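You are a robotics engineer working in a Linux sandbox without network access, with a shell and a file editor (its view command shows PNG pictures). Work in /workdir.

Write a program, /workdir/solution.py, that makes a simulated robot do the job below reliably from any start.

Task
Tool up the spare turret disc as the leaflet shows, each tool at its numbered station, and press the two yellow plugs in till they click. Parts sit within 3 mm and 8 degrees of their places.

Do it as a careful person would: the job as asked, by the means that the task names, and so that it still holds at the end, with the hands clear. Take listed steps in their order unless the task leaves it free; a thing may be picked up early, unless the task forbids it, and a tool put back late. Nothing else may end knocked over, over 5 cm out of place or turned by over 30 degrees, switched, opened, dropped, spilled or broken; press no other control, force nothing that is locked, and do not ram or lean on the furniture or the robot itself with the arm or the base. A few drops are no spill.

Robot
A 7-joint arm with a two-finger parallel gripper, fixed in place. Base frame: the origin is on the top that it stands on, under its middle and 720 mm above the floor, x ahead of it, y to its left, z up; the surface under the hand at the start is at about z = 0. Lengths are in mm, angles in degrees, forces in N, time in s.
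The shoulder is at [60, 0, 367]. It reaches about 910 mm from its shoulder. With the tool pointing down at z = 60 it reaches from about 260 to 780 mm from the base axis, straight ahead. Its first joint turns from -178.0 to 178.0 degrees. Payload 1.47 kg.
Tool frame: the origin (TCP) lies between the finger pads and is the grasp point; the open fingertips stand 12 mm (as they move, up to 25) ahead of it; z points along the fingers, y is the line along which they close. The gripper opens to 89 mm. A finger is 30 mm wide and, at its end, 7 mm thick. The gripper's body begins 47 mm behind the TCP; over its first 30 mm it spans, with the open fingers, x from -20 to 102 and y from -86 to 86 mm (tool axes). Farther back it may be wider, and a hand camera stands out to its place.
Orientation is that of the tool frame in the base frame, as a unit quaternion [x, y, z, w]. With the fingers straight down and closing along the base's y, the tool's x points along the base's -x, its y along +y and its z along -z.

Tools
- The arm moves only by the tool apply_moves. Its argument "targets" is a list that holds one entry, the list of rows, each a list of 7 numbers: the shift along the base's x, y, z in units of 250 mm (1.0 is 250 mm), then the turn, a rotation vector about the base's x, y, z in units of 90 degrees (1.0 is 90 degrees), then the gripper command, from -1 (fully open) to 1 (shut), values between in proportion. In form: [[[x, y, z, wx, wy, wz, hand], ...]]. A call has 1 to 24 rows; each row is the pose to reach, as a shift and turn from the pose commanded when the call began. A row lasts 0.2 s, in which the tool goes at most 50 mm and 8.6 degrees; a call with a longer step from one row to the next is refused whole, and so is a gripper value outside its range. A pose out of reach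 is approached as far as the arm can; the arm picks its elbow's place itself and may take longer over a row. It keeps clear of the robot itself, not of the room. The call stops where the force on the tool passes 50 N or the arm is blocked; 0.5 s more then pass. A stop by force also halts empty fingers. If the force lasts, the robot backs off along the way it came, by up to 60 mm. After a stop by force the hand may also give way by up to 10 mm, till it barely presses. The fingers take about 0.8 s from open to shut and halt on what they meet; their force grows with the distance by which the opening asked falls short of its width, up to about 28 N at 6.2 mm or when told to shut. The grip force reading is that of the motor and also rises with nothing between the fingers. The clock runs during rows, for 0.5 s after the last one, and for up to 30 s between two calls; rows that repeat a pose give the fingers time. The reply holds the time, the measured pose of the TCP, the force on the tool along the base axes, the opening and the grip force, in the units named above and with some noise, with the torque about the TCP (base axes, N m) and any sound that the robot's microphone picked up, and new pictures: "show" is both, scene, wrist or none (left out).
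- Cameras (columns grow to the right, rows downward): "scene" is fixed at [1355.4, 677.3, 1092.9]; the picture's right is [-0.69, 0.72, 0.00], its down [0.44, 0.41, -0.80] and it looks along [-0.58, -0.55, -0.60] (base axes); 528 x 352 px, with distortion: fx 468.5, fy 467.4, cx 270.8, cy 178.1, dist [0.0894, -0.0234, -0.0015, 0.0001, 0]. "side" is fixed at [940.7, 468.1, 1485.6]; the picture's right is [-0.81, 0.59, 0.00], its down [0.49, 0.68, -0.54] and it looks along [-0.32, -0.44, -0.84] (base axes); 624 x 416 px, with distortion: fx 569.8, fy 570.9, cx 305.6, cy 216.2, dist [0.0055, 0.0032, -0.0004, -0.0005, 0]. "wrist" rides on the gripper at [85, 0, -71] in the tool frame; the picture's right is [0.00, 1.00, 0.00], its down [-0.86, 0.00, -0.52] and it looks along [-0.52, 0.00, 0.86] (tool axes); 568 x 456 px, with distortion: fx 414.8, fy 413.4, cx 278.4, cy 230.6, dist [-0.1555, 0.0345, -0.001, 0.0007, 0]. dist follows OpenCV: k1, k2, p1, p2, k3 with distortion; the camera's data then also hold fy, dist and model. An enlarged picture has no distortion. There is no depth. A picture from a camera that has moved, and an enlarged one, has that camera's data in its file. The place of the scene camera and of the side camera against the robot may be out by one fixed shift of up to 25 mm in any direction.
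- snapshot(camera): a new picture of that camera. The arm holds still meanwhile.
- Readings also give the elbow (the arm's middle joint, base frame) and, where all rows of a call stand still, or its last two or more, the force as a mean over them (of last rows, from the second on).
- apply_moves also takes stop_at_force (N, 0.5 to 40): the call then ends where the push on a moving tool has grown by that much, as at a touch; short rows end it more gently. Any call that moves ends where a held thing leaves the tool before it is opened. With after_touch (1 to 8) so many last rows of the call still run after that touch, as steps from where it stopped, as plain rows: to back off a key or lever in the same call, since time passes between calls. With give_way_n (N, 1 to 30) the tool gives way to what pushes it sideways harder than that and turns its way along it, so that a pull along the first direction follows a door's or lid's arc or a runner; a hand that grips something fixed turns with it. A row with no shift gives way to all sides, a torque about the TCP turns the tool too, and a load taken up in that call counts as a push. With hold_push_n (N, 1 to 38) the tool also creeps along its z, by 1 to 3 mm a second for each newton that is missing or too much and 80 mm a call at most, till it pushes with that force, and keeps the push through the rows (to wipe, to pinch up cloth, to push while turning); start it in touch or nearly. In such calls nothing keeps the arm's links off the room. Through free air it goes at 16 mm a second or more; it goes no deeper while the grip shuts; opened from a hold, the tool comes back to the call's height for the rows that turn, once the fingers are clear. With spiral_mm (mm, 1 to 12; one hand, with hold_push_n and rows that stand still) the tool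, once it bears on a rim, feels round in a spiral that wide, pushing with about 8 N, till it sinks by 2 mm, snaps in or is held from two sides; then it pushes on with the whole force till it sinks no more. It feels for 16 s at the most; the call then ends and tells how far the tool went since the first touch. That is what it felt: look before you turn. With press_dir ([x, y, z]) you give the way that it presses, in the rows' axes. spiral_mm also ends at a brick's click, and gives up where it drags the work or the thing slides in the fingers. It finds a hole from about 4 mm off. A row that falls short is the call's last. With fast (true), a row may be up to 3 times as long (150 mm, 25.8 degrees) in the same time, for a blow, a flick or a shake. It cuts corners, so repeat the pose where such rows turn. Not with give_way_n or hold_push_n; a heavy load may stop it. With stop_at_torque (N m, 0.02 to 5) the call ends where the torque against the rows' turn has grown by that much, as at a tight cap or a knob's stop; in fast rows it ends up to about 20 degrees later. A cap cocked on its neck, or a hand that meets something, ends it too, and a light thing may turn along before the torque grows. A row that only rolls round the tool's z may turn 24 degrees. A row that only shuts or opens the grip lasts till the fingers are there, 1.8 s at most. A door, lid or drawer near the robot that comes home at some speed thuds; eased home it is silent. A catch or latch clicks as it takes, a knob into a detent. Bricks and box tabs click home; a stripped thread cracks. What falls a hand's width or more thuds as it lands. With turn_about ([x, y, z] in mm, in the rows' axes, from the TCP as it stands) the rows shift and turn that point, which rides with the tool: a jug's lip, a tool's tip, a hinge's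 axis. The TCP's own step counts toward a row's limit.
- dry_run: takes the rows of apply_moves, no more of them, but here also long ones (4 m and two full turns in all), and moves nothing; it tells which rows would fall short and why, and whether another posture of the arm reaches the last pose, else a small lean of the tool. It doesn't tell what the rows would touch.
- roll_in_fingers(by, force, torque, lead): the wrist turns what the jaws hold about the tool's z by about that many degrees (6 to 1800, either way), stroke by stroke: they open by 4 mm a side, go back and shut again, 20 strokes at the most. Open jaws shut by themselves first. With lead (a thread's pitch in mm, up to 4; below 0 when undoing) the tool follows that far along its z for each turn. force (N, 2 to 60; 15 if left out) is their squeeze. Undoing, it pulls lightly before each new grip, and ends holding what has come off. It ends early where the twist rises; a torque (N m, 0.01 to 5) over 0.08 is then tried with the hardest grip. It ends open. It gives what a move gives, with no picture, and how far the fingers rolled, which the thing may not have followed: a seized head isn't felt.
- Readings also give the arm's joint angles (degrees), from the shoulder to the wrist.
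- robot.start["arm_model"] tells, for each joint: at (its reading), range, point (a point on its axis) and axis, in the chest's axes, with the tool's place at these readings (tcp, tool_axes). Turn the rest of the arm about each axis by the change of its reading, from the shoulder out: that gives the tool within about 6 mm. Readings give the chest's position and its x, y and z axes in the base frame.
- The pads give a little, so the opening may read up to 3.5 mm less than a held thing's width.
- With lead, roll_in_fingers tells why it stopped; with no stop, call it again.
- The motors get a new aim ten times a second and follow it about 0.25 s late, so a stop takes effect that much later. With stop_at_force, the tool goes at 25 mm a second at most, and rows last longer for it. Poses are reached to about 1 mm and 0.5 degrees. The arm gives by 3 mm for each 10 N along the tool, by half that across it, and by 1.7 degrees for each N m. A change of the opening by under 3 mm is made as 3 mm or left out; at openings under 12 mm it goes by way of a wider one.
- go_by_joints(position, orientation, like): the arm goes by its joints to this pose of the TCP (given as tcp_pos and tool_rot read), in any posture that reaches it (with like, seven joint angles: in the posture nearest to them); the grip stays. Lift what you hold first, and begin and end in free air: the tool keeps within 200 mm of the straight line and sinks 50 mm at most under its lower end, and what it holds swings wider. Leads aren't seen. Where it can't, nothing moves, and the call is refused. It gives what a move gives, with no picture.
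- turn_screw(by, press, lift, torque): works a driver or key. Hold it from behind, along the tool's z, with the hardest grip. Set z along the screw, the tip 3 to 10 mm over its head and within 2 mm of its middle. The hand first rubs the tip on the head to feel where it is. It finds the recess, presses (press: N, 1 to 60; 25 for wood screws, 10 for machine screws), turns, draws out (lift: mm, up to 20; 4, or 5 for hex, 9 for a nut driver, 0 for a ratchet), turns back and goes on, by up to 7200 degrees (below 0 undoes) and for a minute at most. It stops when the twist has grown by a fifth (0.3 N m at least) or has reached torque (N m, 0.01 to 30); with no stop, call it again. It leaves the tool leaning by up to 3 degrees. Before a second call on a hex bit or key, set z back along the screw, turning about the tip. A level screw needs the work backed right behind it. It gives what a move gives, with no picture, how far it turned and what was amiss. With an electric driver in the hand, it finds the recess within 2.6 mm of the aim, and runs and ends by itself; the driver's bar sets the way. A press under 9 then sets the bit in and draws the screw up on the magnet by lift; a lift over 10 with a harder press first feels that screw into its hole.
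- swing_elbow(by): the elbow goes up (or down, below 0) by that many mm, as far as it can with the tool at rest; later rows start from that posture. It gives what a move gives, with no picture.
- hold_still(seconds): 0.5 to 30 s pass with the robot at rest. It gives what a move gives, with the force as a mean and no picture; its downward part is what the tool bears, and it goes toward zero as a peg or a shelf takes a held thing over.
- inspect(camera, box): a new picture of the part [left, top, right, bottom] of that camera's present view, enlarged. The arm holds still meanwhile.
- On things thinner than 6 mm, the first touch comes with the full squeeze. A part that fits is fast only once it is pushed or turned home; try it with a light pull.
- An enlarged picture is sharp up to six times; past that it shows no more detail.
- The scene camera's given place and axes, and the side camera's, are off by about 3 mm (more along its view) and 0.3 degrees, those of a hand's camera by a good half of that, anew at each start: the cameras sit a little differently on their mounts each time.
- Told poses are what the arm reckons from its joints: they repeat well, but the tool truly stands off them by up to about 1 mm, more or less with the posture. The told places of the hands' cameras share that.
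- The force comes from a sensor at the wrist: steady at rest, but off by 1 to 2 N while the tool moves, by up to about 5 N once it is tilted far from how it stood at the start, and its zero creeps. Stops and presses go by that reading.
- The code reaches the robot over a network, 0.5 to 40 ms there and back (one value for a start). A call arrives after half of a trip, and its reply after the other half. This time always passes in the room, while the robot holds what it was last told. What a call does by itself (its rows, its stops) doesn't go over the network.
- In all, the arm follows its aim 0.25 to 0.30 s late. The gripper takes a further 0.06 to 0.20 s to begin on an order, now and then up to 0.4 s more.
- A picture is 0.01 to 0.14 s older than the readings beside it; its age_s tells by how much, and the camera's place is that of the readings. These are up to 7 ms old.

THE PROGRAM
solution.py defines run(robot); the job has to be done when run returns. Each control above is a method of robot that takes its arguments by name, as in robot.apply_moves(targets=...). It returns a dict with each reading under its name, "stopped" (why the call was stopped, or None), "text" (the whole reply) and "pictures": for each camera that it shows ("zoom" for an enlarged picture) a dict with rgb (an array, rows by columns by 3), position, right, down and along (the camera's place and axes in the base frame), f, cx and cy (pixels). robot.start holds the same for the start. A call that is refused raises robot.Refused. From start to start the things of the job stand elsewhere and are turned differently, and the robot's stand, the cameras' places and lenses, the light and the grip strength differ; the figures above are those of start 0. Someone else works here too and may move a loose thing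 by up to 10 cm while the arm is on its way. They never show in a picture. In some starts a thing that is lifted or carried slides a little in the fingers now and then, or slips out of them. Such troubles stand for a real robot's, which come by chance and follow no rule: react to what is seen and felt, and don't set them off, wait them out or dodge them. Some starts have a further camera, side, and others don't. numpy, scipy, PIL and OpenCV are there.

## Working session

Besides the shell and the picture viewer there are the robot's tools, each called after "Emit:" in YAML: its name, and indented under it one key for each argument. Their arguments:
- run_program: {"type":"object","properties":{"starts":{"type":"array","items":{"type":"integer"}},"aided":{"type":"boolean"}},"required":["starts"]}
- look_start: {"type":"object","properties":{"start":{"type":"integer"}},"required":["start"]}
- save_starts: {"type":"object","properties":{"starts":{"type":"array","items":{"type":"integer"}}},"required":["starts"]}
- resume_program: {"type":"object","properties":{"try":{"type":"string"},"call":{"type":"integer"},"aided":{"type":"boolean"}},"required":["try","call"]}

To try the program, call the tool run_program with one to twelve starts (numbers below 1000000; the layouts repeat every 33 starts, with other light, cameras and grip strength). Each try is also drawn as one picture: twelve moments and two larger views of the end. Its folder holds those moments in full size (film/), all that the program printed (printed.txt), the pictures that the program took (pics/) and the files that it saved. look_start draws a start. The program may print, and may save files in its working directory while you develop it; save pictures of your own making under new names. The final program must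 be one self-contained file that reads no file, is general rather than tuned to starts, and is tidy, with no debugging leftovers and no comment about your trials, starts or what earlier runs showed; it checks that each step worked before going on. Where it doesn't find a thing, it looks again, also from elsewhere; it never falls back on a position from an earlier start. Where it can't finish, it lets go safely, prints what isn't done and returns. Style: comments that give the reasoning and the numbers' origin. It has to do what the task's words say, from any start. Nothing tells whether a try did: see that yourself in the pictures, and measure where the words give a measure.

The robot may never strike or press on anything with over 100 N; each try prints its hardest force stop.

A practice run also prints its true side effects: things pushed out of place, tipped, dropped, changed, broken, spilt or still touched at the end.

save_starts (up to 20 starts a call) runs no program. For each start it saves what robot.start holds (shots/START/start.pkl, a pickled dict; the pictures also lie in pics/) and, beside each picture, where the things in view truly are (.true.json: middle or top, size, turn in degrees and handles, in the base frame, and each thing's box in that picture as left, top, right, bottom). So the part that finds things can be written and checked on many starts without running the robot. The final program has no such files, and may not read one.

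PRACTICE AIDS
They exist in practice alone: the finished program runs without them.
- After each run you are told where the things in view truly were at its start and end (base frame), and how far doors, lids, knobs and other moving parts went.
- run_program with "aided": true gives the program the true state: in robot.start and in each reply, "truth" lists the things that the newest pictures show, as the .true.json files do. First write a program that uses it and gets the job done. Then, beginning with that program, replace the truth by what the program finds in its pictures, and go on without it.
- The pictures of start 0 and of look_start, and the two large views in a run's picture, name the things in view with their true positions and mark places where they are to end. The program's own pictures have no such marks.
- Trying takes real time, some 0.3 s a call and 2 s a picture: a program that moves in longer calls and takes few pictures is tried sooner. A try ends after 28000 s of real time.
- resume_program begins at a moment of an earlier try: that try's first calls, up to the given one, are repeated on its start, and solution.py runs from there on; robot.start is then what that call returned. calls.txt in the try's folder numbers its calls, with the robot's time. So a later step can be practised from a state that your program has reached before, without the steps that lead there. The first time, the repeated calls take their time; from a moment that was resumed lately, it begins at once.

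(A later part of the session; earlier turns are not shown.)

```bash
cd /workdir && cat src/20_models.py && cat src/35_scene.py
```

```text
# -------------------------------------------------- what the things look like

# Each finish as mean and spread of its colour against the table's wood (see Picture.colours):
# first as it looks when lit from above, then in shade or on a side that mirrors the table.
FINISHES = {
    "wood": [((0.0, 0.0, 0.0), (0.13, 0.02, 0.03)), ((-0.35, 0.01, -0.02), (0.22, 0.045, 0.045))],
    "alu": [((0.42, -0.19, -0.3), (0.13, 0.04, 0.025))],
    "aluside": [((-0.3, -0.13, -0.2), (0.2, 0.07, 0.06))],
    "paper": [((0.28, -0.14, -0.23), (0.15, 0.02, 0.02)), ((-0.3, -0.16, -0.24), (0.45, 0.06, 0.06))],
    "orange": [((0.0, 0.31, 0.2), (0.11, 0.08, 0.08)), ((-0.7, 0.42, 0.35), (0.28, 0.1, 0.13))],
    "slate": [((-0.14, -0.25, -0.34), (0.12, 0.025, 0.02))],
    "iron": [((-0.45, -0.33, -0.36), (0.18, 0.04, 0.03)), ((0.2, -0.2, -0.31), (0.25, 0.04, 0.03))],
    "dark": [((-0.95, -0.17, -0.27), (0.22, 0.04, 0.035))],
    "hole": [((-1.1, 0.1, 0.0), (0.28, 0.35, 0.35))],
    "black": [((-0.65, -0.21, -0.31), (0.32, 0.035, 0.03)), ((-1.05, -0.05, -0.14), (0.16, 0.09, 0.07))],
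    "steel": [((0.0, -0.21, -0.3), (0.3, 0.04, 0.03)), ((-0.4, -0.09, -0.14), (0.17, 0.055, 0.05)),
              ((-0.3, -0.05, -0.06), (0.12, 0.04, 0.05))],
    "brass": [((0.08, -0.01, 0.45), (0.2, 0.06, 0.15)), ((-0.62, 0.11, 0.58), (0.22, 0.09, 0.17))],
    "yellow": [((0.1, -0.06, 0.55), (0.13, 0.06, 0.17)), ((-0.3, 0.05, 1.0), (0.25, 0.07, 0.3))],
    "any": [],
}
PAINT = {name: k for k, name in enumerate(FINISHES)}

# All sizes below were measured with the hand's camera and by touch.

DISC_TOP = 50.0
STATION_RADIUS, PIN_RADIUS, NUMBER_RADIUS = 90.0, 107.0, 53.0


def on_disc(station, radius=STATION_RADIUS):
    """Stations count anticlockwise from the disc's x axis."""
    return turn(Z, 45 * (station - 1)) @ (radius, 0, DISC_TOP)


DISC = Shape([block((-114, 114), (-114, 114), (0, 8), "iron"),
              Piece([ring(135, z, n=8) for z in (8, DISC_TOP)], ["aluside", "aluside", "alu"]),
              Lathe([(36.3, DISC_TOP), (36.3, 54.2)], "alu")],
             [Mark(on_disc(k), 8.8, "any", 30) for k in range(1, 9)]
             + [Mark(on_disc(k, PIN_RADIUS), 3.5, "any", 10) for k in (2, 6)], step=6)
HOLDER_RACK = Shape([block((-128, 128), (-75.5, 75.5), (0, 36), "orange")],
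                    [Mark((x, y, 36), 9, "hole", 30) for x in (-99, -33, 33, 99) for y in (-40, 40)]
                    + [Mark((x, 57 * np.sign(x), 36), 3.5, "any", 10) for x in (-99, -33, 33, 99)], step=6)
TOOL_RACK = Shape([block((-108, 108), (-62, 62), (0, 32), ["dark", "dark", "slate"])],
                  [Mark((x, y, 32), r, "hole", 26.5) for x in (-84, -28, 28, 84) for y, r in ((-36, 6.8), (36, 10.8))],
                  step=6)


def sign_board(half_width, foot, back, top, depth, toe):
    """A printed board that faces along y and leans back, with the room that its stand takes."""
    xs = (-half_width, half_width)
    return Shape([Piece([rectangle(xs, (-3, 0), foot), rectangle(xs, (-back - 3, -back), top)], "paper"),
                  Piece([rectangle(xs, (-depth, -4), 0), rectangle(xs, (-back - 5, -back - 4), top - 2)], "any"),
                  block(xs, (-depth, toe), (0, foot), "any")], step=8)


LEAFLET = sign_board(210, 1, 152, 265, 193, 0)
TOOL_LIST = sign_board(125, 15, 107, 230, 125, 15)

# The plate that the arm stands on, the arm's foot and the mast behind it, in the base frame.
MOUNT = Shape([block((-148, 139), (-134, 221), (0, 102), "any"), Lathe([(66, 100), (66, 400)], "any", (60, 0)),
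               Lathe([(50, 100), (50, 400)], "any", (-100, 170))])


@dataclass(eq=False)
class Hold:
    """Two opposite sides that the pads can take, with points half-way between the places that they touch."""
    axis: np.ndarray
    width: float
    points: np.ndarray


def round_hold(radius, low, high):
    return Hold(Y, 2 * radius, grid([0], [0], np.arange(low + 0.5, high)))


def end_hold(length, radius):
    return Hold(Z, length, ring(radius, length / 2))


class Kind(Shape):
    """A kind of loose part.  Its origin is at its foot and z runs along its axis.

    `rests` are the directions that point up when it lies or leans, as (tilt from z, heading).
    `twins` are the turns that leave its bulk as it was: end for end or, for a block, those of a cube.
    """

    def __init__(self, name, paint, pieces, marks=(), *, holds, rests, turned=True):
        super().__init__(pieces, marks)
        self.name, self.paint, self.holds, self.turned = name, paint, holds, turned
        self.rests = [swing(turn(Z, toward) @ turn(Y, tilt) @ Z, Z) for tilt, toward in [(0, 0), *rests]]
        self.length = self.corners[:, 2].max()
        points, _, paints, _ = self.skin
        self.heart = points[paints == PAINT[paint]].mean(0)
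        turns = turn(X, [180]) if turned else Rotation.create_group("O").as_matrix()
        self.twins = pose(self.heart, turns[turns.trace(axis1=1, axis2=2) < 2.9]) @ pose(-self.heart)

    def oddness(self, poses):
        """The share of its evidence that a pose forfeits: most parts stand upright, and few are between rests."""
        off = angle_between(poses[:, None, 2, :3], np.array(self.rests)[:, 2]) if not self.turned else abs(
            angle_between(poses[:, None, 2, :3], Z) - angle_between(np.array(self.rests)[:, 2], Z))
        return 0.06 * (off[:, 0] > 20) + np.minimum(off.min(1), 10) / 200


def drill(name, paint, length, point):
    return Kind(name, paint, [Lathe([(5, 0), (6, 1), (6, length - point), (0.3, length)], paint)],
                holds=[round_hold(6, 1, length - point)], rests=[(90, 0)])


SHANK = Lathe([(6.5, 0), (8, 1.5), (8, 30)], "steel")
PLUG = Kind("plug", "yellow",
            [Lathe([(7, 0), (8, 1), (8, 14)], "yellow"), Lathe([(16, 14), (16, 18)], "yellow"),
             Lathe([(9, 18), (9, 33), (8, 34)], "yellow")],
            holds=[round_hold(9, 18, 33), round_hold(16, 14, 18), round_hold(8, 1, 14), end_hold(34, 6)],
            rests=[(60, 0), (115, 0), (180, 0)])
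SQUARE = Kind("square holder", "black",
              [SHANK, block((-20, 22), (-18, 18), (30, 64), "black"), Lathe([(3, 22), (3, 30)], "steel", (17, 0)),
               block((22, 44.5), (-5.8, 5.8), (50, 62), "steel"),
               prism([(35, 0), (42.5, -4.5), (50, 0), (42.5, 4.5)], 62, 65, "brass")],
              [Mark((x, 0, 64), 4.2, "steel") for x in (-9.5, 9.5)],
              holds=[Hold(Y, 36, grid(range(-19, 22, 4), [0], range(31, 64, 4))),
                     Hold(X, 42, grid([1], range(-16, 17, 4), range(31, 64, 4))), end_hold(64, 5)],
              rests=[(90, 0), (90, 90), (90, -90), (54, 180), (55, 153), (55, -153), (180, 0)], turned=False)
ROUND = Kind("round holder", "black",
             [SHANK, Lathe([(20, 30), (20, 62.5), (18.5, 64)], ["black", "black", "steel", "black"])],
             [Mark((0, 0, 64), 11.8, "steel"), Mark((0, 0, 64), 10.3, "black", 28)],
             holds=[round_hold(20, 30, 62), round_hold(8, 2, 30), end_hold(64, 5)], rests=[(40, 0), (90, 0), (180, 0)])
SLEEVE = Kind("sleeve", "brass",
              [Lathe([(9, 0), (10, 1), (10, 26)], "brass"), Lathe([(14, 26), (14, 37), (13, 38)], "brass")],
              [Mark((0, 0, 38), 6.6, "hole", 40)],
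              holds=[round_hold(14, 26, 37), round_hold(10, 1, 26), end_hold(38, 8)], rests=[(81, 0), (180, 0)])
COUNTERSINK = Kind("countersink", "steel",
                   [Lathe([(5, 0), (6, 1), (6, 64)], "steel"),
                    Lathe([(6, 64), (12.5, 67), (12.5, 73), (0.3, 87)], "steel")],
                   holds=[round_hold(12.5, 67, 73), round_hold(6, 1, 64)], rests=[(84, 0)])
SPOT_DRILL = drill("spot drill", "steel", 79, 6)
TAP = Kind("thread tap", "black",
           [Lathe([(5, 0), (6, 1), (6, 65)], "black"), Lathe([(4.8, 65), (4.8, 76)], "black"),
            Lathe([(6, 76), (6, 98), (4.5, 102)], "black")],
           holds=[round_hold(6, 1, 98)], rests=[(90, 0)])
TWIST_DRILL = drill("twist drill", "brass", 121, 4)
KINDS = [PLUG, SQUARE, ROUND, SLEEVE, COUNTERSINK, SPOT_DRILL, TAP, TWIST_DRILL]


@lru_cache
def hand_shape(gap):
    """The gripper at this opening, in the tool frame, up to the wrist; all but the fingers 3 mm too large."""
    tip = finger_tip(gap)
    inner, closed = gap / 2, 89 - gap
    knuckle_y, knuckle_z = 86 - 0.35 * closed, -68 + 0.38 * closed
    pieces = [block((-28, 28), (-54, 54), (-75, -44), "any"), block((-40, 40), (-54, 54), (-155, -72), "any"),
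              Piece([ring(47, z, n=8) for z in (-290, -155)], "any"), block((-59, -32), (-25, 25), (-121, -77), "any"),
              block((72, 111), (-16, 16), (-102, -62), "any"), block((35, 88), (-16, 16), (-128, -82), "any")]
    for side in (1, -1):
        def span(a, b):
            return sorted((side * a, side * b))
        pieces += [block((-15, 15), span(inner, inner + 7), (tip - 38, tip), "any"),
                   block((-11, 11), span(inner + 7, inner + 14.5), (tip - 50, tip - 8), "any"),
                   Piece([rectangle((-14, 14), span(20, knuckle_y), knuckle_z - 8),
                          rectangle((-14, 14), span(inner + 3, inner + 20), tip - 38)], "any")]
    return Shape(pieces)


def finger_tip(gap):
    """How far the tips stand ahead of the TCP: the fingers swing on 55 mm links."""
    return np.sqrt(55 ** 2 - (35.5 - (89 - gap) / 2) ** 2) - 30


def open_pads():
    """The pads of the open hand, in the tool frame; all is masked but the two edges that stand against the bench."""
    pieces = []
    for side in (1, -1):
        pieces += [block((-14.6, 15), sorted((side * 44.5, side * 46)), (-25, 10.85), "black"),
                   block((-14.59, 15), sorted((side * 45, side * 52)), (-34, 10.84), "any"),
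                   block((10, 17), sorted((side * 43, side * 52)), (-34, 13), "any"),
                   block((-17, 17), sorted((side * 43, side * 52)), (-34, -19), "any")]
    return Shape(pieces, step=1.5)


# ----------------------------------------------------------------- the scene

def find_table(pictures):
    """The table as the rectangle round the largest stretch of wood at z = 0."""
    cells = cells_over((-1200, -1200), (1200, 1200), 10)
    votes = np.zeros(cells.shape[:2])
    for picture in pictures:
        window = Window(picture, [Body(MOUNT, np.eye(4))])
        index, shows = window.look_up(place(inverse(picture.pose), np.dstack([cells, 0 * votes])))
        wooden = likelihoods(window.colours())[PAINT["wood"]] > 3
        votes += shows * np.where(wooden[index], 1, -0.4)
    wood = cv2.morphologyEx((votes > 0).astype(np.uint8), cv2.MORPH_OPEN, np.ones((4, 4)))
    count, labels, stats, _ = cv2.connectedComponentsWithStats(wood)
    if count < 2:
        return None
    top = np.isin(labels, 1 + np.flatnonzero(stats[1:, cv2.CC_STAT_AREA] > 0.15 * stats[1:, cv2.CC_STAT_AREA].max()))
    (x, y), (length, width), angle = cv2.minAreaRect(cells[top].astype(np.float32))
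    length, width = length / 2 - 30, width / 2 - 30  # short of the edges, where the floor shows
    slab = block((-length, length), (-width, width), (-30, 0), "wood")
    return Body(Shape([slab]), pose((x, y, 0), turn(Z, angle)))


def find_fixture(shape, plan, cells, pictures, bodies):
    """A large thing that stands flat on the table, sought round the broadest patches of its paint in a plan.

    Returns it, or None, and the share of its edges that match.
    """
    unexplained = np.maximum(plan, 0) * (Relief(bodies, 12).under(cells) < 1)
    x, y, yaw = grid(range(-90, 91, 30), range(-90, 91, 30), range(0, 360, 15)).T
    shifts = pose(np.column_stack([x, y, 0 * x]), turn(Z, yaw)) @ pose(-shape.middle)
    found = [(0, None, 0)]
    for spot in peaks(cv2.GaussianBlur(unexplained, (0, 0), 5), cells, 0.15)[:3]:
        about = np.array([*spot, shape.middle[2]])
        for _ in range(3):  # a patch may be broadest at one end, so the search moves on with what it finds
            windows, seeds = windows_on(pictures, bodies, about, shape.radius + 90), pose(about) @ shifts
            seeds = seeds[np.argsort(-evidence(shape, seeds, windows, 3)[0])[:10]]
            T, total, agreement = climb(shape, seeds, windows, (12, 12, 0, 0, 0, 6))
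            if agreement < 0.2:
                break
            body, matched, _ = fit_edges(Body(shape, T), windows, (8, 8, 0, 0, 0, 4), (14, 10, 8, 6, 4, 3, 2))
            found.append((total * matched, body, matched))
            if norm(body.middle - about) < 40:
                break
            about = body.middle
    return max(found, key=lambda f: f[0])[1:]


def read_numbers(disc, pictures):
    """The disc turned so that its x axis points to station 1, and the lead of that reading over the next.

    The printed numbers are compared with drawn ones.  All stand upright for someone at station 1.
    """
    size, scale = 48, 0.5
    drawn = np.zeros((8, size, size), np.uint8)
    for k, digit in enumerate(drawn):
        cv2.putText(digit, str(k + 1), (10, 39), cv2.FONT_HERSHEY_SIMPLEX, 1.45, 255, 4)
    drawn = cv2.GaussianBlur(np.hstack(drawn).astype(np.float32), (0, 0), 2)
    patch = np.dstack([*(np.mgrid[:size, :size] - size / 2) * scale, np.zeros((size, size))])
    spots = np.hstack([patch + on_disc(k, NUMBER_RADIUS) for k in range(1, 9)])
    turns = [disc.pose @ pose(rot=turn(Z, 45 * k)) for k in range(8)]
    agreement = []
    for T in turns:
        views = [log_colours(cv2.remap(p.smooth, np.float32(p.pixels(place(T, spots))), None, cv2.INTER_LINEAR, None,
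                                       cv2.BORDER_REPLICATE))[..., 0] - p.wood[0] for p in pictures]
        agreement.append(np.corrcoef(drawn.ravel(), -np.median(views, axis=0).ravel())[0, 1])
    return Body(DISC, turns[np.argmax(agreement)]), np.diff(np.sort(agreement))[-1]


def holes_of(bodies):
    """The middle and radius of each hole's mouth."""
    return [(place(b.pose, mark.at), mark.radius) for b in bodies for mark in b.shape.marks if mark.depth > 20]


def resting_poses(kind, spot, holes):
    """Groups of poses in which a part may lie round a spot: one for each way to rest, one for holes."""
    groups = []
    for rest in kind.rests:
        plain = kind.turned and abs(rest[2, 2]) > 0.99
        shifts = np.linspace(-10, 10, 7 if plain else 3)
        x, y, yaw = grid(shifts, shifts, [0] if plain else range(0, 360, 18)).T
        groups.append(pose(np.column_stack([x + spot[0], y + spot[1], 0 * x]), turn(Z, yaw) @ rest) @ pose(-kind.heart))
    return groups + [pose(mouth, turn(Z, np.arange(0, 360, 360 if kind.turned else 10)))
                     for mouth, _ in holes if norm(mouth[:2] - spot[:2]) < 25]


def sharpened(body, windows):
    """The part fitted to the pictures' edges, and the share that match.  One nearly on end is taken to be quite so."""
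    fitted, matched, _ = fit_edges(body, windows, (3, 3, 2, 4, 4, 5), (7, 5, 4, 3, 2))
    axis = fitted.pose[:3, 2]
    if abs(axis[2]) > np.cos(np.radians(3.5)):
        righting = np.concatenate([np.zeros(3), rotation_vector(swing(axis, Z * np.sign(axis[2])))])
        fitted = Body(body.shape, nudged(fitted.pose, fitted.middle, righting))
        fitted, matched, _ = fit_edges(fitted, windows, (2, 2, 1, 0, 0, 3), (3, 2, 2))
    return Body(body.shape, fitted.pose, body.agreement), matched


LOOK_ALIKES = {paint: [kind for kind in KINDS if kind.paint in paints]
               for paints in (("brass", "yellow"), ("black", "steel")) for paint in paints}


class Scene:
    """What is known of the bench: the fixtures, the loose parts, and the parts seated in the disc."""

    def __init__(self):
        self.fixtures, self.loose, self.seated = [Body(MOUNT, np.eye(4))], [], {}
        self.table = self.disc = None

    def firm(self):
        return [*self.fixtures, *[self.disc] * bool(self.disc), *self.seated.values()]

    def bodies(self, but=None):
        return [b for b in self.firm() + self.loose if b is not but]

    def windows(self, pictures, body, most=5):
        """Windows on a body, in which everything else is drawn."""
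        return windows_on(pictures, self.bodies(but=body), body.middle, body.shape.radius + 20, most)

    def cells(self, step):
        corners = place(self.table.pose, self.table.shape.corners)
        return cells_over(corners.min(0) - 20, corners.max(0) + 20, step)

    def find_fixtures(self, pictures):
        """Looks for the table and the large things on it, and tells whether all were found."""
        self.fixtures, self.disc, self.table = self.fixtures[:1], None, find_table(pictures)
        if not self.table:
            return False
        self.fixtures.append(self.table)
        cells, wholes = self.cells(8), [Window(picture, self.fixtures) for picture in pictures]
        sought = [(DISC, "alu", 50), (HOLDER_RACK, "orange", 35), (TOOL_RACK, "slate", 35),
                  (LEAFLET, "paper", 110), (TOOL_LIST, "paper", 110)]
        sure = True
        for shape, paint, height in sought:
            plan = plan_view(wholes, cells, [height], [paint])[0, 0]
            body, matched = find_fixture(shape, plan, cells, pictures, self.bodies())
            note("fixture", paint, matched, body and body.pose[:2, 3], body and heading(body.pose[:3, 0])) #dev
            sure &= matched > 0.25  # a right fit matches about half of the edges
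            if shape is DISC:
                self.disc = body
            elif body:
                self.fixtures.append(body)
        return sure

    def refit_fixtures(self, pictures):
        for k, body in list(enumerate(self.fixtures))[2:]:
            self.fixtures[k] = fit_edges(body, self.windows(pictures, body), (3, 3, 0, 0, 0, 1))[0]

    def guesses(self, kinds, spot, windows, earlier):
        """The parts and poses that the colours at a spot speak for about equally, each with its evidence."""
        ground = Relief(self.firm(), -5)  # narrowed, so that a small error does not set a part on a hole's rim

        def settle(kind, poses):
            outside = np.vstack([kind.corners[::3], kind.skin[0][::4]])
            return raised(poses, -ground.room(place(poses, outside)))

        def best_of(kind, poses, count):
            poses = settle(kind, poses)
            return poses[np.argsort(-evidence(kind, poses, windows, 3)[0])[:count]]

        def climbed(kind, seeds):
            T, total, agreement = climb(kind, seeds, windows, (3, 3, 0, 4, 4, 9), partial(settle, kind), kind.oddness)
            return total, Body(kind, T, agreement)

        def leading(found):
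            return [(total, body) for total, body in found if total > max(0.8 * max(t for t, _ in found), 120)]

        found = []
        for kind in kinds:
            seeds = [best_of(kind, group, 2) for group in resting_poses(kind, spot, holes_of(self.firm()))]
            seeds = np.vstack(seeds + ([earlier.pose[None]] if earlier and earlier.shape is kind else []))
            upright = seeds[:, 2, 2] > 0.9
            found += [climbed(kind, seeds[upright]), climbed(kind, seeds[~upright])]
        found = leading(found)
        return leading(found + [climbed(body.shape, best_of(body.shape, body.pose @ body.shape.twins, 5))
                                for _, body in found if body.pose[2, 2] < 0.9 or not body.shape.turned])

    def identify(self, kinds, spot, windows, earlier=None):
        """The part that best explains what is at a spot, by colours and edges; None if nothing does."""
        best, least, guesses = None, 0, self.guesses(kinds, spot, windows, earlier)
        if earlier:
            agreement, area = agreement_of(earlier, windows)
            guesses.append((agreement * area, Body(earlier.shape, earlier.pose, agreement)))
        for total, body in guesses:
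            # Shadows and dark sides can pass for a lying part, hardly for an upright one.
            enough = 0.06 if body.pose[2, 2] > 0.98 else 0.2
            views = sum(evidence(body.shape, body.pose[None], [window])[0][0] > 15 for window in windows)
            on_board = Relief(self.fixtures).under(body.middle) > 60  # print is no part
            if body.agreement > 1.4 * enough and (views > 1 or earlier) and not on_board:
                body, matched = sharpened(body, windows)
                body.note = total, body.agreement, matched #dev
                if matched > max(0.3, enough / body.agreement) and total * (0.6 + matched) > least:
                    best, least = body, total * (0.6 + matched)
        return best

    def find_parts(self, pictures, cells):
        """Adds the parts that these pictures show on a grid of places and that are not yet known.

        Plain paints come first; steel mirrors what is round it, so it is sought in what is left.
        """
        def likely(windows, cells):
            layers = plan_view(windows, cells, (10, 30, 50, 72), paints).max(0)
            return np.max([cv2.GaussianBlur(layer, (0, 0), 1.0) for layer in layers], axis=0)

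        for paints, rivals in ((["brass", "yellow"], []), (["black"], ["steel"]), (["steel"], [])):
            wholes = (Window(picture, self.bodies(), cells=300) for picture in pictures)
            for spot in peaks(likely(wholes, cells), cells, 0.15)[:16]:
                windows = windows_on(pictures, self.bodies(), np.array([*spot, 40]), 95)
                if windows and likely(windows, cells_over(spot - 8, spot + 9, 4)).max() > 0.15:
                    body = self.identify([kind for kind in KINDS if kind.paint in paints + rivals], spot, windows)
                    self.loose += [body] * bool(body)

    def revise(self, pictures, about, reach):
        """Brings what is known within `reach` of a place up to date with close pictures of it."""
        for earlier in [body for body in self.loose if norm((body.middle - about)[:2]) < reach]:
            windows = windows_on(pictures, self.bodies(but=earlier), earlier.middle, 85)
            if windows and agreement_of(earlier, windows)[1] > 250:
                self.loose.remove(earlier)
                body = self.identify(LOOK_ALIKES[earlier.shape.paint], earlier.middle, windows, earlier)
                self.loose += [body] * bool(body)
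        self.find_parts(pictures, cells_over(about - reach, about + reach, 4))
```

```bash
cd /workdir && cat src/40_arm.py && cat src/50_plan.py && cat src/90_dev.py
```

```text
# ------------------------------------------------------------------- the arm

OPEN = 89.0


def hand_rot(yaw, pitch=0.0):
    """Fingers down with the camera's side toward `yaw`; `pitch` swings the fingers toward that side."""
    return turn(Z, yaw) @ turn(Y, -pitch) @ np.diag([1.0, -1.0, -1.0])


class Kinematics:
    """Forward and inverse kinematics of the told arm model, for many postures at once."""

    def __init__(self, start):
        model = start["arm_model"]
        chest = pose(start["chest position"], np.transpose(start["chest axes"]))
        self.zero = np.array(model["at"])
        self.points = place(chest, model["point"])
        self.axes = unit(np.array(model["axis"]) @ chest[:3, :3].T)
        self.tool = chest @ pose(model["tcp"], Rotation.from_matrix(np.transpose(model["tool_axes"])).as_matrix())
        self.shoulder = self.points[0]
        # Well inside the joints' ranges; the elbow stays bent (it is straight at 23 degrees), the
        # upper arm leans back only a little, and the hand stays off the forearm.
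        self.low = np.array([-170, -55, -90, 40, -140, -65, -163])
        self.high = np.array([170, 100, 90, 173, 140, 135, 163])

    def links(self, joints):
        """How each link has moved from the model's posture: one pose for each posture and joint."""
        turns = np.radians(joints - self.zero)[..., None] * self.axes
        T = np.zeros((*joints.shape, 4, 4))
        T[..., :3, :3] = Rotation.from_rotvec(turns.reshape(-1, 3)).as_matrix().reshape(*joints.shape, 3, 3)
        T[..., :3, 3] = self.points - (T[..., :3, :3] @ self.points[..., None])[..., 0]
        T[..., 3, 3] = 1
        for k in range(1, 7):
            T[:, k] = T[:, k - 1] @ T[:, k]
        return T

    def forward(self, joints):
        return self.links(joints)[:, -1] @ self.tool

    def forearm(self, joints):
        """Points along the middle of the arm, from the elbow over the wrist to the flange."""
        links = self.links(joints)
        elbow, wrist, flange = (place(links[:, k], self.points[k]) for k in (3, 5, 6))
        return np.concatenate([np.linspace(elbow, wrist, 8, axis=1), np.linspace(wrist, flange, 3, axis=1)], axis=1)

    def plain_posture(self, tools):
        """A first guess: the arm in one upright plane, elbow up, the last joint making the turn."""
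        out = heading(tools[:, :3, 3] - 200 * tools[:, :3, 2] - self.shoulder)
        untilted = Rotation.from_matrix(tools[:, :3, :3] @ hand_rot(0)).as_quat()
        yaw = 2 * np.degrees(np.arctan2(untilted[:, 2], untilted[:, 3]))
        joints = np.tile([0.0, 15, 0, 110, 0, 50, 0], (len(tools), 1))
        joints[:, 0], joints[:, 6] = out, wrap(out - yaw)
        return joints

    def solve(self, tools, guess=None):
        """Postures for a stack of tool poses, and which of them are true and within the limits."""
        joints = self.plain_posture(tools) if guess is None else np.broadcast_to(guess, (len(tools), 7)).copy()
        lever = 250.0  # mm that weigh as much as a radian
        for step in range(24):
            links = self.links(joints)
            now = links[:, -1] @ self.tool
            miss = np.hstack([(tools - now)[:, :3, 3] / lever,
                              np.radians(rotation_vector(tools[:, :3, :3] @ np.swapaxes(now[:, :3, :3], 1, 2)))])
            axes = (links[..., :3, :3] @ self.axes[..., None])[..., 0]
            points = (links[..., :3, :3] @ self.points[..., None])[..., 0] + links[..., :3, 3]
            J = np.concatenate([np.cross(axes, now[:, None, :3, 3] - points) / lever, axes], axis=2)
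            # The spare freedom goes to keeping the two twisting joints near their middles.
            ease = -np.radians(joints) * [0, 0, 0.5, 0, 0.25, 0, 0] * (step < 16)
            rest = miss - (ease[:, None] @ J)[:, 0]
            damping = np.eye(6) * (0.02 if step < 8 else 0.001)
            change = ease + (J @ np.linalg.solve(np.swapaxes(J, 1, 2) @ J + damping, rest[..., None]))[..., 0]
            joints += np.degrees(change) / np.maximum(1, abs(change).max(1, keepdims=True) / 0.5)
            joints[:, 3] = np.maximum(joints[:, 3], 30)
        return joints, (norm(miss) < 0.004) & ((joints > self.low) & (joints < self.high)).all(1)


class Trouble(Exception):
    """A step did not work out; the job goes on from what is then seen."""

    def __init__(self, what, fell_at=None):
        super().__init__(what)
        self.fell_at = fell_at


class Arm:
    """The robot's controls in terms of poses, with its newest readings."""

    def __init__(self, robot):
        self.robot, self.kinematics = robot, Kinematics(robot.start)
        self.camera = Camera(robot.start["pictures"]["wrist"])
        self.opening = OPEN  # the gap last asked for
        self.held = None  # the part between the fingers, as a body in the tool frame
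        self.clicks = 0
        self._note(robot.start)

    def _note(self, reply):
        self.tool = pose(reply["tcp_pos"], Rotation.from_quat(reply["tool_rot"]).as_matrix())
        self.joints, self.gap = np.array(reply["joint angles"]), reply["finger_gap"]
        self.stopped = reply["stopped"]
        self.clicks += bool(re.search("heard:.*(snap|click)", reply["text"]))

    def _rows(self, shifts, turns, **options):
        rows = np.column_stack([shifts / 250, turns / 90, np.full(len(shifts), 1 - 2 * self.opening / OPEN)])
        self._note(self.robot.apply_moves(targets=[rows.tolist()], **options))
        if self.held and (self.gap < 8 or "left the tool" in str(self.stopped)):
            lost, self.held = self.held, None
            raise Trouble(f"the {lost.shape.name} slipped out of the fingers", place(self.tool, lost.middle))

    def follow(self, poses, pace=0.86, **options):
        """Goes through these poses on straight lines, in rows of that share of the longest allowed."""
        way = np.concatenate([self.tool[None], poses.reshape(-1, 4, 4)])
        rots = Rotation.from_matrix(way[:, :3, :3])
        turns = np.degrees((rots[1:] * rots[:-1].inv()).magnitude())
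        steps = np.maximum(norm(np.diff(way[:, :3, 3], axis=0)) / 50, turns / 8.6) / pace
        gone = np.concatenate([[0], np.cumsum(steps + 1e-6)])
        stops = np.linspace(0, gone[-1], int(gone[-1]) + 2)[1:]
        stops = np.append(stops, [gone[-1]] * (not options))  # a row more lets the arm catch up
        rows = pose(np.column_stack([np.interp(stops, gone, c) for c in way[:, :3, 3].T]), Slerp(gone, rots)(stops).as_matrix())
        for some in in_lots(rows, 20):
            self._rows((some - self.tool)[:, :3, 3], rotation_vector(some[:, :3, :3] @ self.tool[:3, :3].T), **options)
            if self.stopped:
                break

    def sink(self, by, force):
        """Goes straight down, slowly, but no farther than till it pushes with that force."""
        self.follow(raised(self.tool, -by), pace=0.06, stop_at_force=force)  # 15 mm/s, for the stop comes late

    def rise(self, by):
        self.follow(raised(self.tool, by), pace=0.3)

    def push(self, force, twists=(0,) * 8, **options):
        """Pushes straight down with that force, twisting row by row to these angles."""
        turns = np.outer(twists, Z)
        self._rows(0 * turns, turns, hold_push_n=force, press_dir=[0, 0, -1], **options)

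    def set_gap(self, gap):
        self.opening = gap
        self._rows(np.zeros((1, 3)), np.zeros((1, 3)))

    def look(self):
        return Picture(self.camera, self.robot.snapshot(camera="wrist")["pictures"]["wrist"], self.gap)

    def is_at(self, tool):
        return norm((tool - self.tool)[:3, 3]) < 5 and norm(rotation_vector(tool[:3, :3] @ self.tool[:3, :3].T)) < 3

    def _go_by_joints(self, tool, joints):
        """Rows let the elbow drift aside; this move also brings it back."""
        try:
            self._note(self.robot.go_by_joints(position=tool[:3, 3].tolist(), like=joints.tolist(),
                                               orientation=Rotation.from_matrix(tool[:3, :3]).as_quat().tolist()))
        except self.robot.Refused:
            note("refused", joints) #dev
            return False
        return True

    def travel(self, tool, joints, space):
        """Goes to a pose the way that the joints would, lifted as far as it takes to pass over everything.

        The arm cuts corners, so rising, crossing and sinking are calls of their own.
        """
        postures = np.linspace(self.joints, joints, 48)
        way = self.kinematics.forward(postures)
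        way[0], way[-1] = self.tool, tool
        cloud = np.vstack([hand_shape(round(gap)).shell for gap in (self.gap, max(self.opening, self.gap))]
                          + ([place(self.held.pose, self.held.shape.shell)] if self.held else []))
        need = np.maximum(space.lift_to_cross(way, postures, cloud), 0)
        need = cv2.dilate(need, np.ones((5, 1))).ravel()
        way = raised(way, np.minimum(np.maximum.accumulate(need), np.maximum.accumulate(need[::-1])[::-1]))
        if way[0, 2, 3] > self.tool[2, 3] + 3:
            self.follow(way[0])
        drifted = abs(self.joints[2]) > 25 and not self.held and need.max() < 10
        if not (drifted and self._go_by_joints(tool, joints)):
            self.follow(way[1:])
        if not (self.is_at(way[-1]) or self.is_at(tool)):
            raise Trouble(f"the arm did not get there ({self.stopped})")
        if self.tool[2, 3] > tool[2, 3] + 5:
            self.follow(tool)


# ------------------------------------------------------------------ planning

# Choices are ranked by a cost: 1 is about what leaning the hand by 60 degrees is worth.

class Space:
    """The free room over the bench, with these bodies on it.  Nothing moves sideways below `floor`."""

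    def __init__(self, kinematics, bodies, floor):
        self.kinematics, self.floor = kinematics, floor
        self.relief = lru_cache(lambda margin: Relief(bodies, margin))

    def lift_for_arm(self, joints):
        """How much too low the forearm is, taken as 110 mm thick."""
        return 55 - self.relief(55).room(self.kinematics.forearm(joints))

    def lift_to_cross(self, tools, joints, cloud):
        """How much too low these poses are for moving sideways."""
        points = place(tools, cloud)
        return np.max([25 - self.relief(14).room(points), self.floor - points[..., 2].min(1),
                       self.lift_for_arm(joints) + 20], axis=0)

    def postures(self, tools, guess=None):
        """The postures for these poses and their costs, which rise toward the limits and are infinite beyond."""
        joints, reached = self.kinematics.solve(tools, guess)
        spare = np.minimum(joints - self.kinematics.low, self.kinematics.high - joints)
        cost = 0.4 * np.exp(-spare / 15).sum(1) + 0.3 * ((joints[:, [2, 4, 6]] / [60, 90, 160]) ** 2).sum(1)
        return joints, np.where(reached & (self.lift_for_arm(joints) < 0), cost, np.inf)

    def viewpoints(self, about, joints, random):
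        """Two poses and postures from which the camera has a close and open view of a place, from two sides."""
        yaw, pitch, distance = grid(np.arange(0, 360, 20) + 20 * random.random(), range(-15, 61, 15), (235, 290, 370)).T
        cameras = hand_rot(yaw, pitch) @ CAMERA_MOUNT[:3, :3]
        backs = -cameras[:, :, 2]
        tools = pose(about + backs * distance[:, None], cameras) @ inverse(CAMERA_MOUNT)
        postures, cost = self.postures(tools)
        cost[self.lift_to_cross(tools, postures, hand_shape(OPEN).shell[::3]) > 0] = np.inf
        sights = about + ring(15, 0, n=6)[:, None] + backs[:, None, None] * np.arange(50, 235, 12)[:, None]
        cost += 4 * (self.relief(3).room(sights) < 0).mean(1) + distance / 70 + abs(angle_between(backs, Z) - 32) / 25
        for _ in range(2):
            k = np.argmin(cost + abs(postures - joints).max(1) / 100)
            if np.isfinite(cost[k]):
                joints = postures[k]
                yield tools[k], joints
                cost += np.maximum(42 - angle_between(backs, backs[k]), 0) / 8

    def free_spots(self, table, near):
        """A few places on the table, well apart, with room all round and in easy reach."""
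        spots = cells_over((-700, -700), (700, 700), 20).reshape(-1, 2)
        spots = np.column_stack([spots, np.zeros(len(spots))])
        spots = spots[table.shape.distance(place(inverse(table.pose), spots + ring(90, -1, n=8)[:, None])).max(0) < 0]
        crowding = sum((self.relief(14).under(spots[:, None] + ring(r, 0)) > 1).mean(1) * weight
                       for r, weight in ((15, 1000), (40, 1000), (65, 10), (90, 3), (130, 1)))
        cost = crowding + abs(norm((spots - self.kinematics.shoulder)[:, :2]) - 450) / 150 + norm(spots - near) / 500
        for _ in range(3):
            spot = spots[cost.argmin()]
            yield spot
            cost[norm(spots - spot) < 120] += 100


@lru_cache(None)
def grasps_on(kind, hold):
    """Poses of the tool in the part's frame that take it by this hold, and the cost of each.

    A good grasp has its contact spread wide, near the pads' middle and near the part's centre of weight.
    """
    frame = pose(hold.points.mean(0), swing(Y, hold.axis))
    contacts, outside = place(inverse(frame), hold.points), place(inverse(frame), kind.shell)
    proud = outside[abs(outside[:, 1]) > hold.width / 2 + 0.6] * [1, 0, 1]
    proud = proud[np.unique(proud // 2, axis=0, return_index=True)[1]]
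    weight = place(inverse(frame), kind.skin[0].mean(0)) * [1, 0, 1]
    across, _, along = abs(contacts).max(0)
    tips = grid(*(np.arange(-n, n + 1) * step for n, step in ((7, 2 + across / 10), (0, 0), (11, 1.5 + along / 11))))
    poses, costs = [], []
    for yaw, pitch in grid([0] if kind.turned and hold.axis is Y else [0, 180], np.arange(-180, 180, 7.5)):
        R = hand_rot(yaw, pitch)
        on_pad, beside = ((points - tips[:, None]) @ R for points in (contacts, proud))
        # The pads are 30 by 38 mm; their outer 1.5 mm are not counted on.
        touching = (abs(on_pad[..., 0]) < 13.5) & (abs(on_pad[..., 2] + 19) < 17.5)
        good = (touching.sum(1) >= 4) & ~((abs(beside[..., 0]) < 16.5) & (beside[..., 2] < 1.5)).any(1)
        share = touching[good] / touching[good].sum(1, keepdims=True)
        centre = share @ contacts
        spread = 1.5 + (share * norm(contacts - centre[:, None])).sum(1)
        x, _, z = ((centre - tips[good]) @ R).T
        costs.append((4 + 0.08 * norm(centre - weight)) / spread + (x / 20) ** 2 + ((z + 15) / 22) ** 2)
        poses.append(frame @ pose(tips[good] - finger_tip(hold.width) * R[:, 2], R))
    return np.concatenate(poses), np.concatenate(costs)


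@dataclass
class Reach:
    """The hand at a part: its pose and posture, its opening when off the part, and how far it stops short."""
    part: Body
    tool: np.ndarray
    joints: np.ndarray
    gap: float
    short: float


class Site:
    """A part where it is or is to be, and how well the hand can get at it there with each grasp.

    With `may_drop` the hand may let go that much above: the part is in its hole by then and slides home.
    """
    # Play between finger and part, room kept round other things, and the cost of making do with so little.
    FITS = [(9, 7, 0.0), (5, 3, 0.4), (2.5, 1, 1.5)]
    STEEPEST = 68

    def __init__(self, space, part, may_drop=0, headroom=1.5):
        self.space, self.part, self.may_drop, self.headroom = space, part, may_drop, headroom
        self.itself = Relief([part], 1)
        self.known = {}

    def frames(self, hold):
        """The part's pose, and those that a turned part can as well be thought to have."""
        rolls = np.zeros(1)
        if self.part.shape.turned and hold.axis is Y:
            up = self.part.pose[2, :3]
            rolls = np.arange(0, 360, 15) if abs(up[2]) > 0.97 else heading(up) + np.array([0, 180])
        return self.part.pose @ pose(rot=turn(Z, rolls))

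    def lean_cost(self, tools):
        """The hand comes straight down, so the fingers have to close along a fairly level line."""
        lean = angle_between(tools[..., :3, 2], -Z)
        return np.where((lean < self.STEEPEST) & (abs(tools[..., 2, 1]) < 0.55), (lean / 60) ** 2, np.inf)

    def least_costs(self, hold):
        """What each grasp costs here at the very least."""
        frames = self.frames(hold)
        tools = frames[::len(frames) // 4 or 1, None] @ grasps_on(self.part.shape, hold)[0]
        tips = place(tools, grid((-15, 15), [0], [finger_tip(hold.width)]))
        return np.where(tips[..., 2].min(-1) > 1, self.lean_cost(tools), np.inf).min(0)

    def shortfall(self, tools, width, gap, margin, mind_part=True):
        """How much higher each pose would have to be for the hand to keep its headroom over other things."""
        hand = hand_shape(round(gap))
        short = np.zeros(len(tools))
        for cloud in (hand.corners, hand.shell):
            left = np.flatnonzero(short <= self.may_drop)
            for some in in_lots(left, 50):
                points = place(tools[some], cloud)
                # The tips swing forward as they close.
                ahead = max(finger_tip(width) - finger_tip(gap), 0) * tools[some, None, :3, 2]
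                short[some] = np.maximum(self.headroom - self.space.relief(margin).room(points + ahead), 0)
                short[some[mind_part & (self.itself.room(points) < 0)]] = np.inf
        return short

    def rate(self, hold, numbers):
        """The cost here of each of these grasps, and the reach that goes with it."""
        new = [k for k in numbers if (hold, k) not in self.known]
        if new:
            frames = self.frames(hold)
            tools = (frames @ grasps_on(self.part.shape, hold)[0][new, None]).reshape(-1, 4, 4)
            lean = self.lean_cost(tools)
            fit, short, gap = np.full((3, len(tools)), np.inf)
            overhang = 26 * abs(tools[:, 2, 1]).min()  # of a slanting side over the pad that is to go under it
            for play, margin, cost in self.FITS:
                left = np.flatnonzero(np.isfinite(lean) & (fit > cost))
                opening = min(hold.width + 2 * (play + overhang), OPEN)
                above = self.shortfall(tools[left], hold.width, opening, margin)
                costs = np.where(above <= self.may_drop, cost + 0.1 * above, np.inf)
                better = costs < fit[left]
                fit[left[better]], short[left[better]], gap[left[better]] = costs[better], above[better], opening
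            left, joints = np.flatnonzero(np.isfinite(fit)), np.zeros((len(tools), 7))
            if len(left):
                joints[left], cost = self.space.postures(raised(tools[left], short[left]))
                fit[left] += lean[left] + np.maximum(cost, self.space.postures(raised(tools[left], 80), joints[left])[1])
            for k, j in zip(new, fit.reshape(len(new), -1).argmin(1) + len(frames) * np.arange(len(new))):
                part = Body(self.part.shape, frames[j % len(frames)])
                self.known[hold, k] = fit[j], Reach(part, tools[j], joints[j], gap[j], short[j])
        return [self.known[hold, k] for k in numbers]


@dataclass
class Transfer:
    cost: float
    hold: Hold = None
    start: Reach = None
    end: Reach = None


def best_transfer(start, end, whim, most=9.0):
    """The cheapest way to take a part from one site to another in one grasp.

    Grasps are tried in the order of their least costs, till no better one can come.  `whim` adds
    to the costs, so that a second attempt need not repeat the first.
    """
    best = Transfer(most)
    for hold in start.part.shape.holds:
        own = grasps_on(start.part.shape, hold)[1]
        own = own + whim(len(own))
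        least = own + start.least_costs(hold) + end.least_costs(hold) + 0.3
        order = np.argsort(least)[:np.isfinite(least).sum()]
        while len(order) and least[order[0]] < best.cost:
            size = 24 if best.hold else 60
            numbers, order = order[:size], order[size:]
            starts = {k: rated for k, rated in zip(numbers, start.rate(hold, numbers)) if own[k] + rated[0] < best.cost}
            for (k, (there, taking)), (cost, leaving) in zip(starts.items(), end.rate(hold, list(starts))):
                if own[k] + there + cost < best.cost:
                    best = Transfer(own[k] + there + cost, hold, taking, leaving)
            if best.hold and len(order) and least[order[0]] > best.cost - 1.0:
                break
    return best if best.hold else Transfer(np.inf)


# ---- development recorder (not in the final program)
import pickle, time, traceback, os
WATCHDOG = 1300; _LOG = None; _STATE = dict(t=0, truth={}, n=0, calls=0, t0=time.time())
SH = {'round': ROUND, 'brass': SLEEVE, 'spot': SPOT_DRILL, 'twist': TWIST_DRILL, 'countersink': COUNTERSINK, 'thread': TAP, 'square': SQUARE, 'yellow': PLUG}
SHAPES = dict(MOUNT=MOUNT, DISC=DISC, HOLDER_RACK=HOLDER_RACK, TOOL_RACK=TOOL_RACK, LEAFLET=LEAFLET, TOOL_LIST=TOOL_LIST, **{k.name: k for k in KINDS})
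def _fmt(a):
    if isinstance(a, np.ndarray): return '[' + ' '.join(('%.0f' if a.size == 7 else '%.1f') % v for v in a.ravel()) + ']'
    if isinstance(a, (float, np.floating)): return '%.2f' % a
    if isinstance(a, tuple): return '(' + ' '.join(map(_fmt, a)) + ')'
    return str(a)
def note(*args):
    if _LOG: print('%3d %6.1f' % (_STATE['calls'], _STATE['t']), *map(_fmt, args), file=_LOG, flush=True)
def truth_near(T):
    th = [t for t in _STATE.get('last', []) if t['name'].split()[0] in SH and norm((np.array(t['centre']) - T[:3, 3])[:2]) < 30]
    return ' '.join('%s%s y%d T%d' % (t['name'][:6], t['centre'], t['yaw'], t['tilt']) for t in th)
def truth_error(b):
    th = [t for t in _STATE.get('last', []) if SH.get(t['name'].split()[0]) is b.shape and norm(b.middle - t['centre']) < 30]
    return ' '.join('%s T%d/%d' % (_fmt(b.middle - t['centre']), angle_between(b.pose[:3, 2], Z), t['tilt']) for t in th)
def _pack(b):
    name = [k for k, v in SHAPES.items() if v is b.shape]
    return (name[0] if name else b.shape.corners.max(0), b.pose)
def keep(job, tag, pictures, about):
    if not _LOG: return
    sc = job.scene; _STATE['n'] += 1
    d = dict(tag=tag, about=about, seat=job.arm.camera.seat, wood=np.median(job.arm.camera.woods, axis=0), shots=[(p.number, p.gap) for p in pictures], fixtures=[_pack(b) for b in sc.fixtures], disc=sc.disc and sc.disc.pose,
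             loose=[_pack(b) for b in sc.loose], seated=[_pack(b) for b in sc.seated.values()], held=job.arm.held and _pack(job.arm.held), truth=list(_STATE['truth'].values()), tool=job.arm.tool, joints=job.arm.joints, calls=_STATE['calls'])
    os.makedirs('kept', exist_ok=True); pickle.dump(d, open('kept/%03d_%s.pkl' % (_STATE['n'], tag), 'wb'))
    note('kept', _STATE['n'], tag, 'pics', [p.number for p in pictures])
def compare(loose, th, allp=False):
    out = []; left = list(loose)
    for t in th:
        S = SH.get(t['name'].split()[0])
        if S is None: continue
        b = min(left, key=lambda b: norm(b.middle - t['centre']), default=None)
        if b is None or norm(b.middle - t['centre']) > 35: out.append('MISSING %s %s T%d' % (S.name, t['centre'], t['tilt'])); continue
        left.remove(b); tilt = angle_between(b.pose[:3, 2], Z); e = b.middle - t['centre']
        dy = 0 if S.turned or t['tilt'] > 20 else wrap(heading(b.pose[:3, 0]) - t['yaw'])
        if allp or b.shape is not S or norm(e) > 3.5 or abs(tilt - t['tilt']) > 9 or abs(dy) > 6:
            out.append('%s%s %s e%s T%d/%d dy%.0f %s' % ('' if b.shape is S else 'WRONG ' + b.shape.name + ' for ', S.name, np.int_(t['centre']), _fmt(e), tilt, t['tilt'], dy, _fmt(getattr(b, 'note', 0))))
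    return out + ['EXTRA %s %s T%d %s' % (b.shape.name, _fmt(b.middle), angle_between(b.pose[:3, 2], Z), _fmt(getattr(b, 'note', 0))) for b in left]
def report(job, tag, about=np.zeros(3), reach=9999):
    sc = job.scene; near = lambda p: norm((p - about)[:2]) < reach
    B = [b for b in sc.loose + list(sc.seated.values()) if near(b.middle)]
    for line in compare(B, [t for t in _STATE['truth'].values() if near(np.array(t['centre']))], reach < 999): note('   ', tag, line)
class _Recorder:
    def __init__(s, robot): s.r = robot; s.start = robot.start; s.Refused = robot.Refused
    def __getattr__(s, name):
        def call(**kw):
            if _STATE['t'] > WATCHDOG: raise SystemError('watchdog')
            r = getattr(s.r, name)(**kw); _STATE['calls'] += 1; _STATE['t'] = r.get('time', _STATE['t'])
            if r.get('truth') and r.get('pictures'):
                _STATE['last'] = r['truth']
                if _STATE.get('moved'): _STATE['truth'] = {}; _STATE['moved'] = False
                for t in r['truth']: _STATE['truth'][t['name'], tuple(np.int_(t['centre']) // 6)] = t
            if name == 'go_by_joints': print('%3d %6.1f' % (_STATE['calls'], _STATE['t']), 'joints', _fmt(np.array(kw['like'])), _fmt(np.array(r['joint angles'])), _fmt(np.array(r['tcp_pos']) - kw['position']), r['stopped'] or '', file=_STATE['moves'], flush=True)
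            if name == 'apply_moves':
                opts = {k: v for k, v in kw.items() if k != 'targets'}; rows = np.array(kw['targets'][0])
                if rows[0, 6] > 0.99: _STATE['moved'] = True
                extra = [l for l in r['text'].split('\n') if l.split(':')[0] not in ('time', 'tcp_pos', 'tool_rot', 'wrist_force', 'moment', 'finger_gap', 'grasp_force', 'joint angles', 'elbow', 'chest position', 'chest axes', 'mean force', "joints allow a turn about the tool's z of")]
                print('%3d %6.1f' % (_STATE['calls'], _STATE['t']), len(rows), _fmt(rows[-1, :3] * 250), _fmt(rows[-1, 3:6] * 90), opts or '', '->', r['tcp_pos'], r['wrist_force'], r['finger_gap'], _fmt(np.array(r['joint angles'])), *extra, file=_STATE['moves'], flush=True)
                if extra and not (len(extra) == 1 and ('as much as was asked' in extra[0] or 'stops so far' in extra[0])): note('  ..', *extra)
            return r
        return call
_look = Arm.look
def _look_dev(self):
    p = _look(self); _STATE['pics'] = p.number = _STATE.get('pics', 0) + 1; p.gap = self.gap
    return p
Arm.look = _look_dev
_run = run
def run(robot):
    global _LOG
    _LOG = open('log.txt', 'w'); _STATE['moves'] = open('moves.txt', 'w')
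    try: _run(_Recorder(robot))
    except Exception:
        note('CRASH', traceback.format_exc()); print(traceback.format_exc()[-600:])
    import resource
    note('end: real', time.time() - _STATE['t0'], 'cpu', time.process_time(), 'MB', resource.getrusage(0).ru_maxrss // 1024)
```

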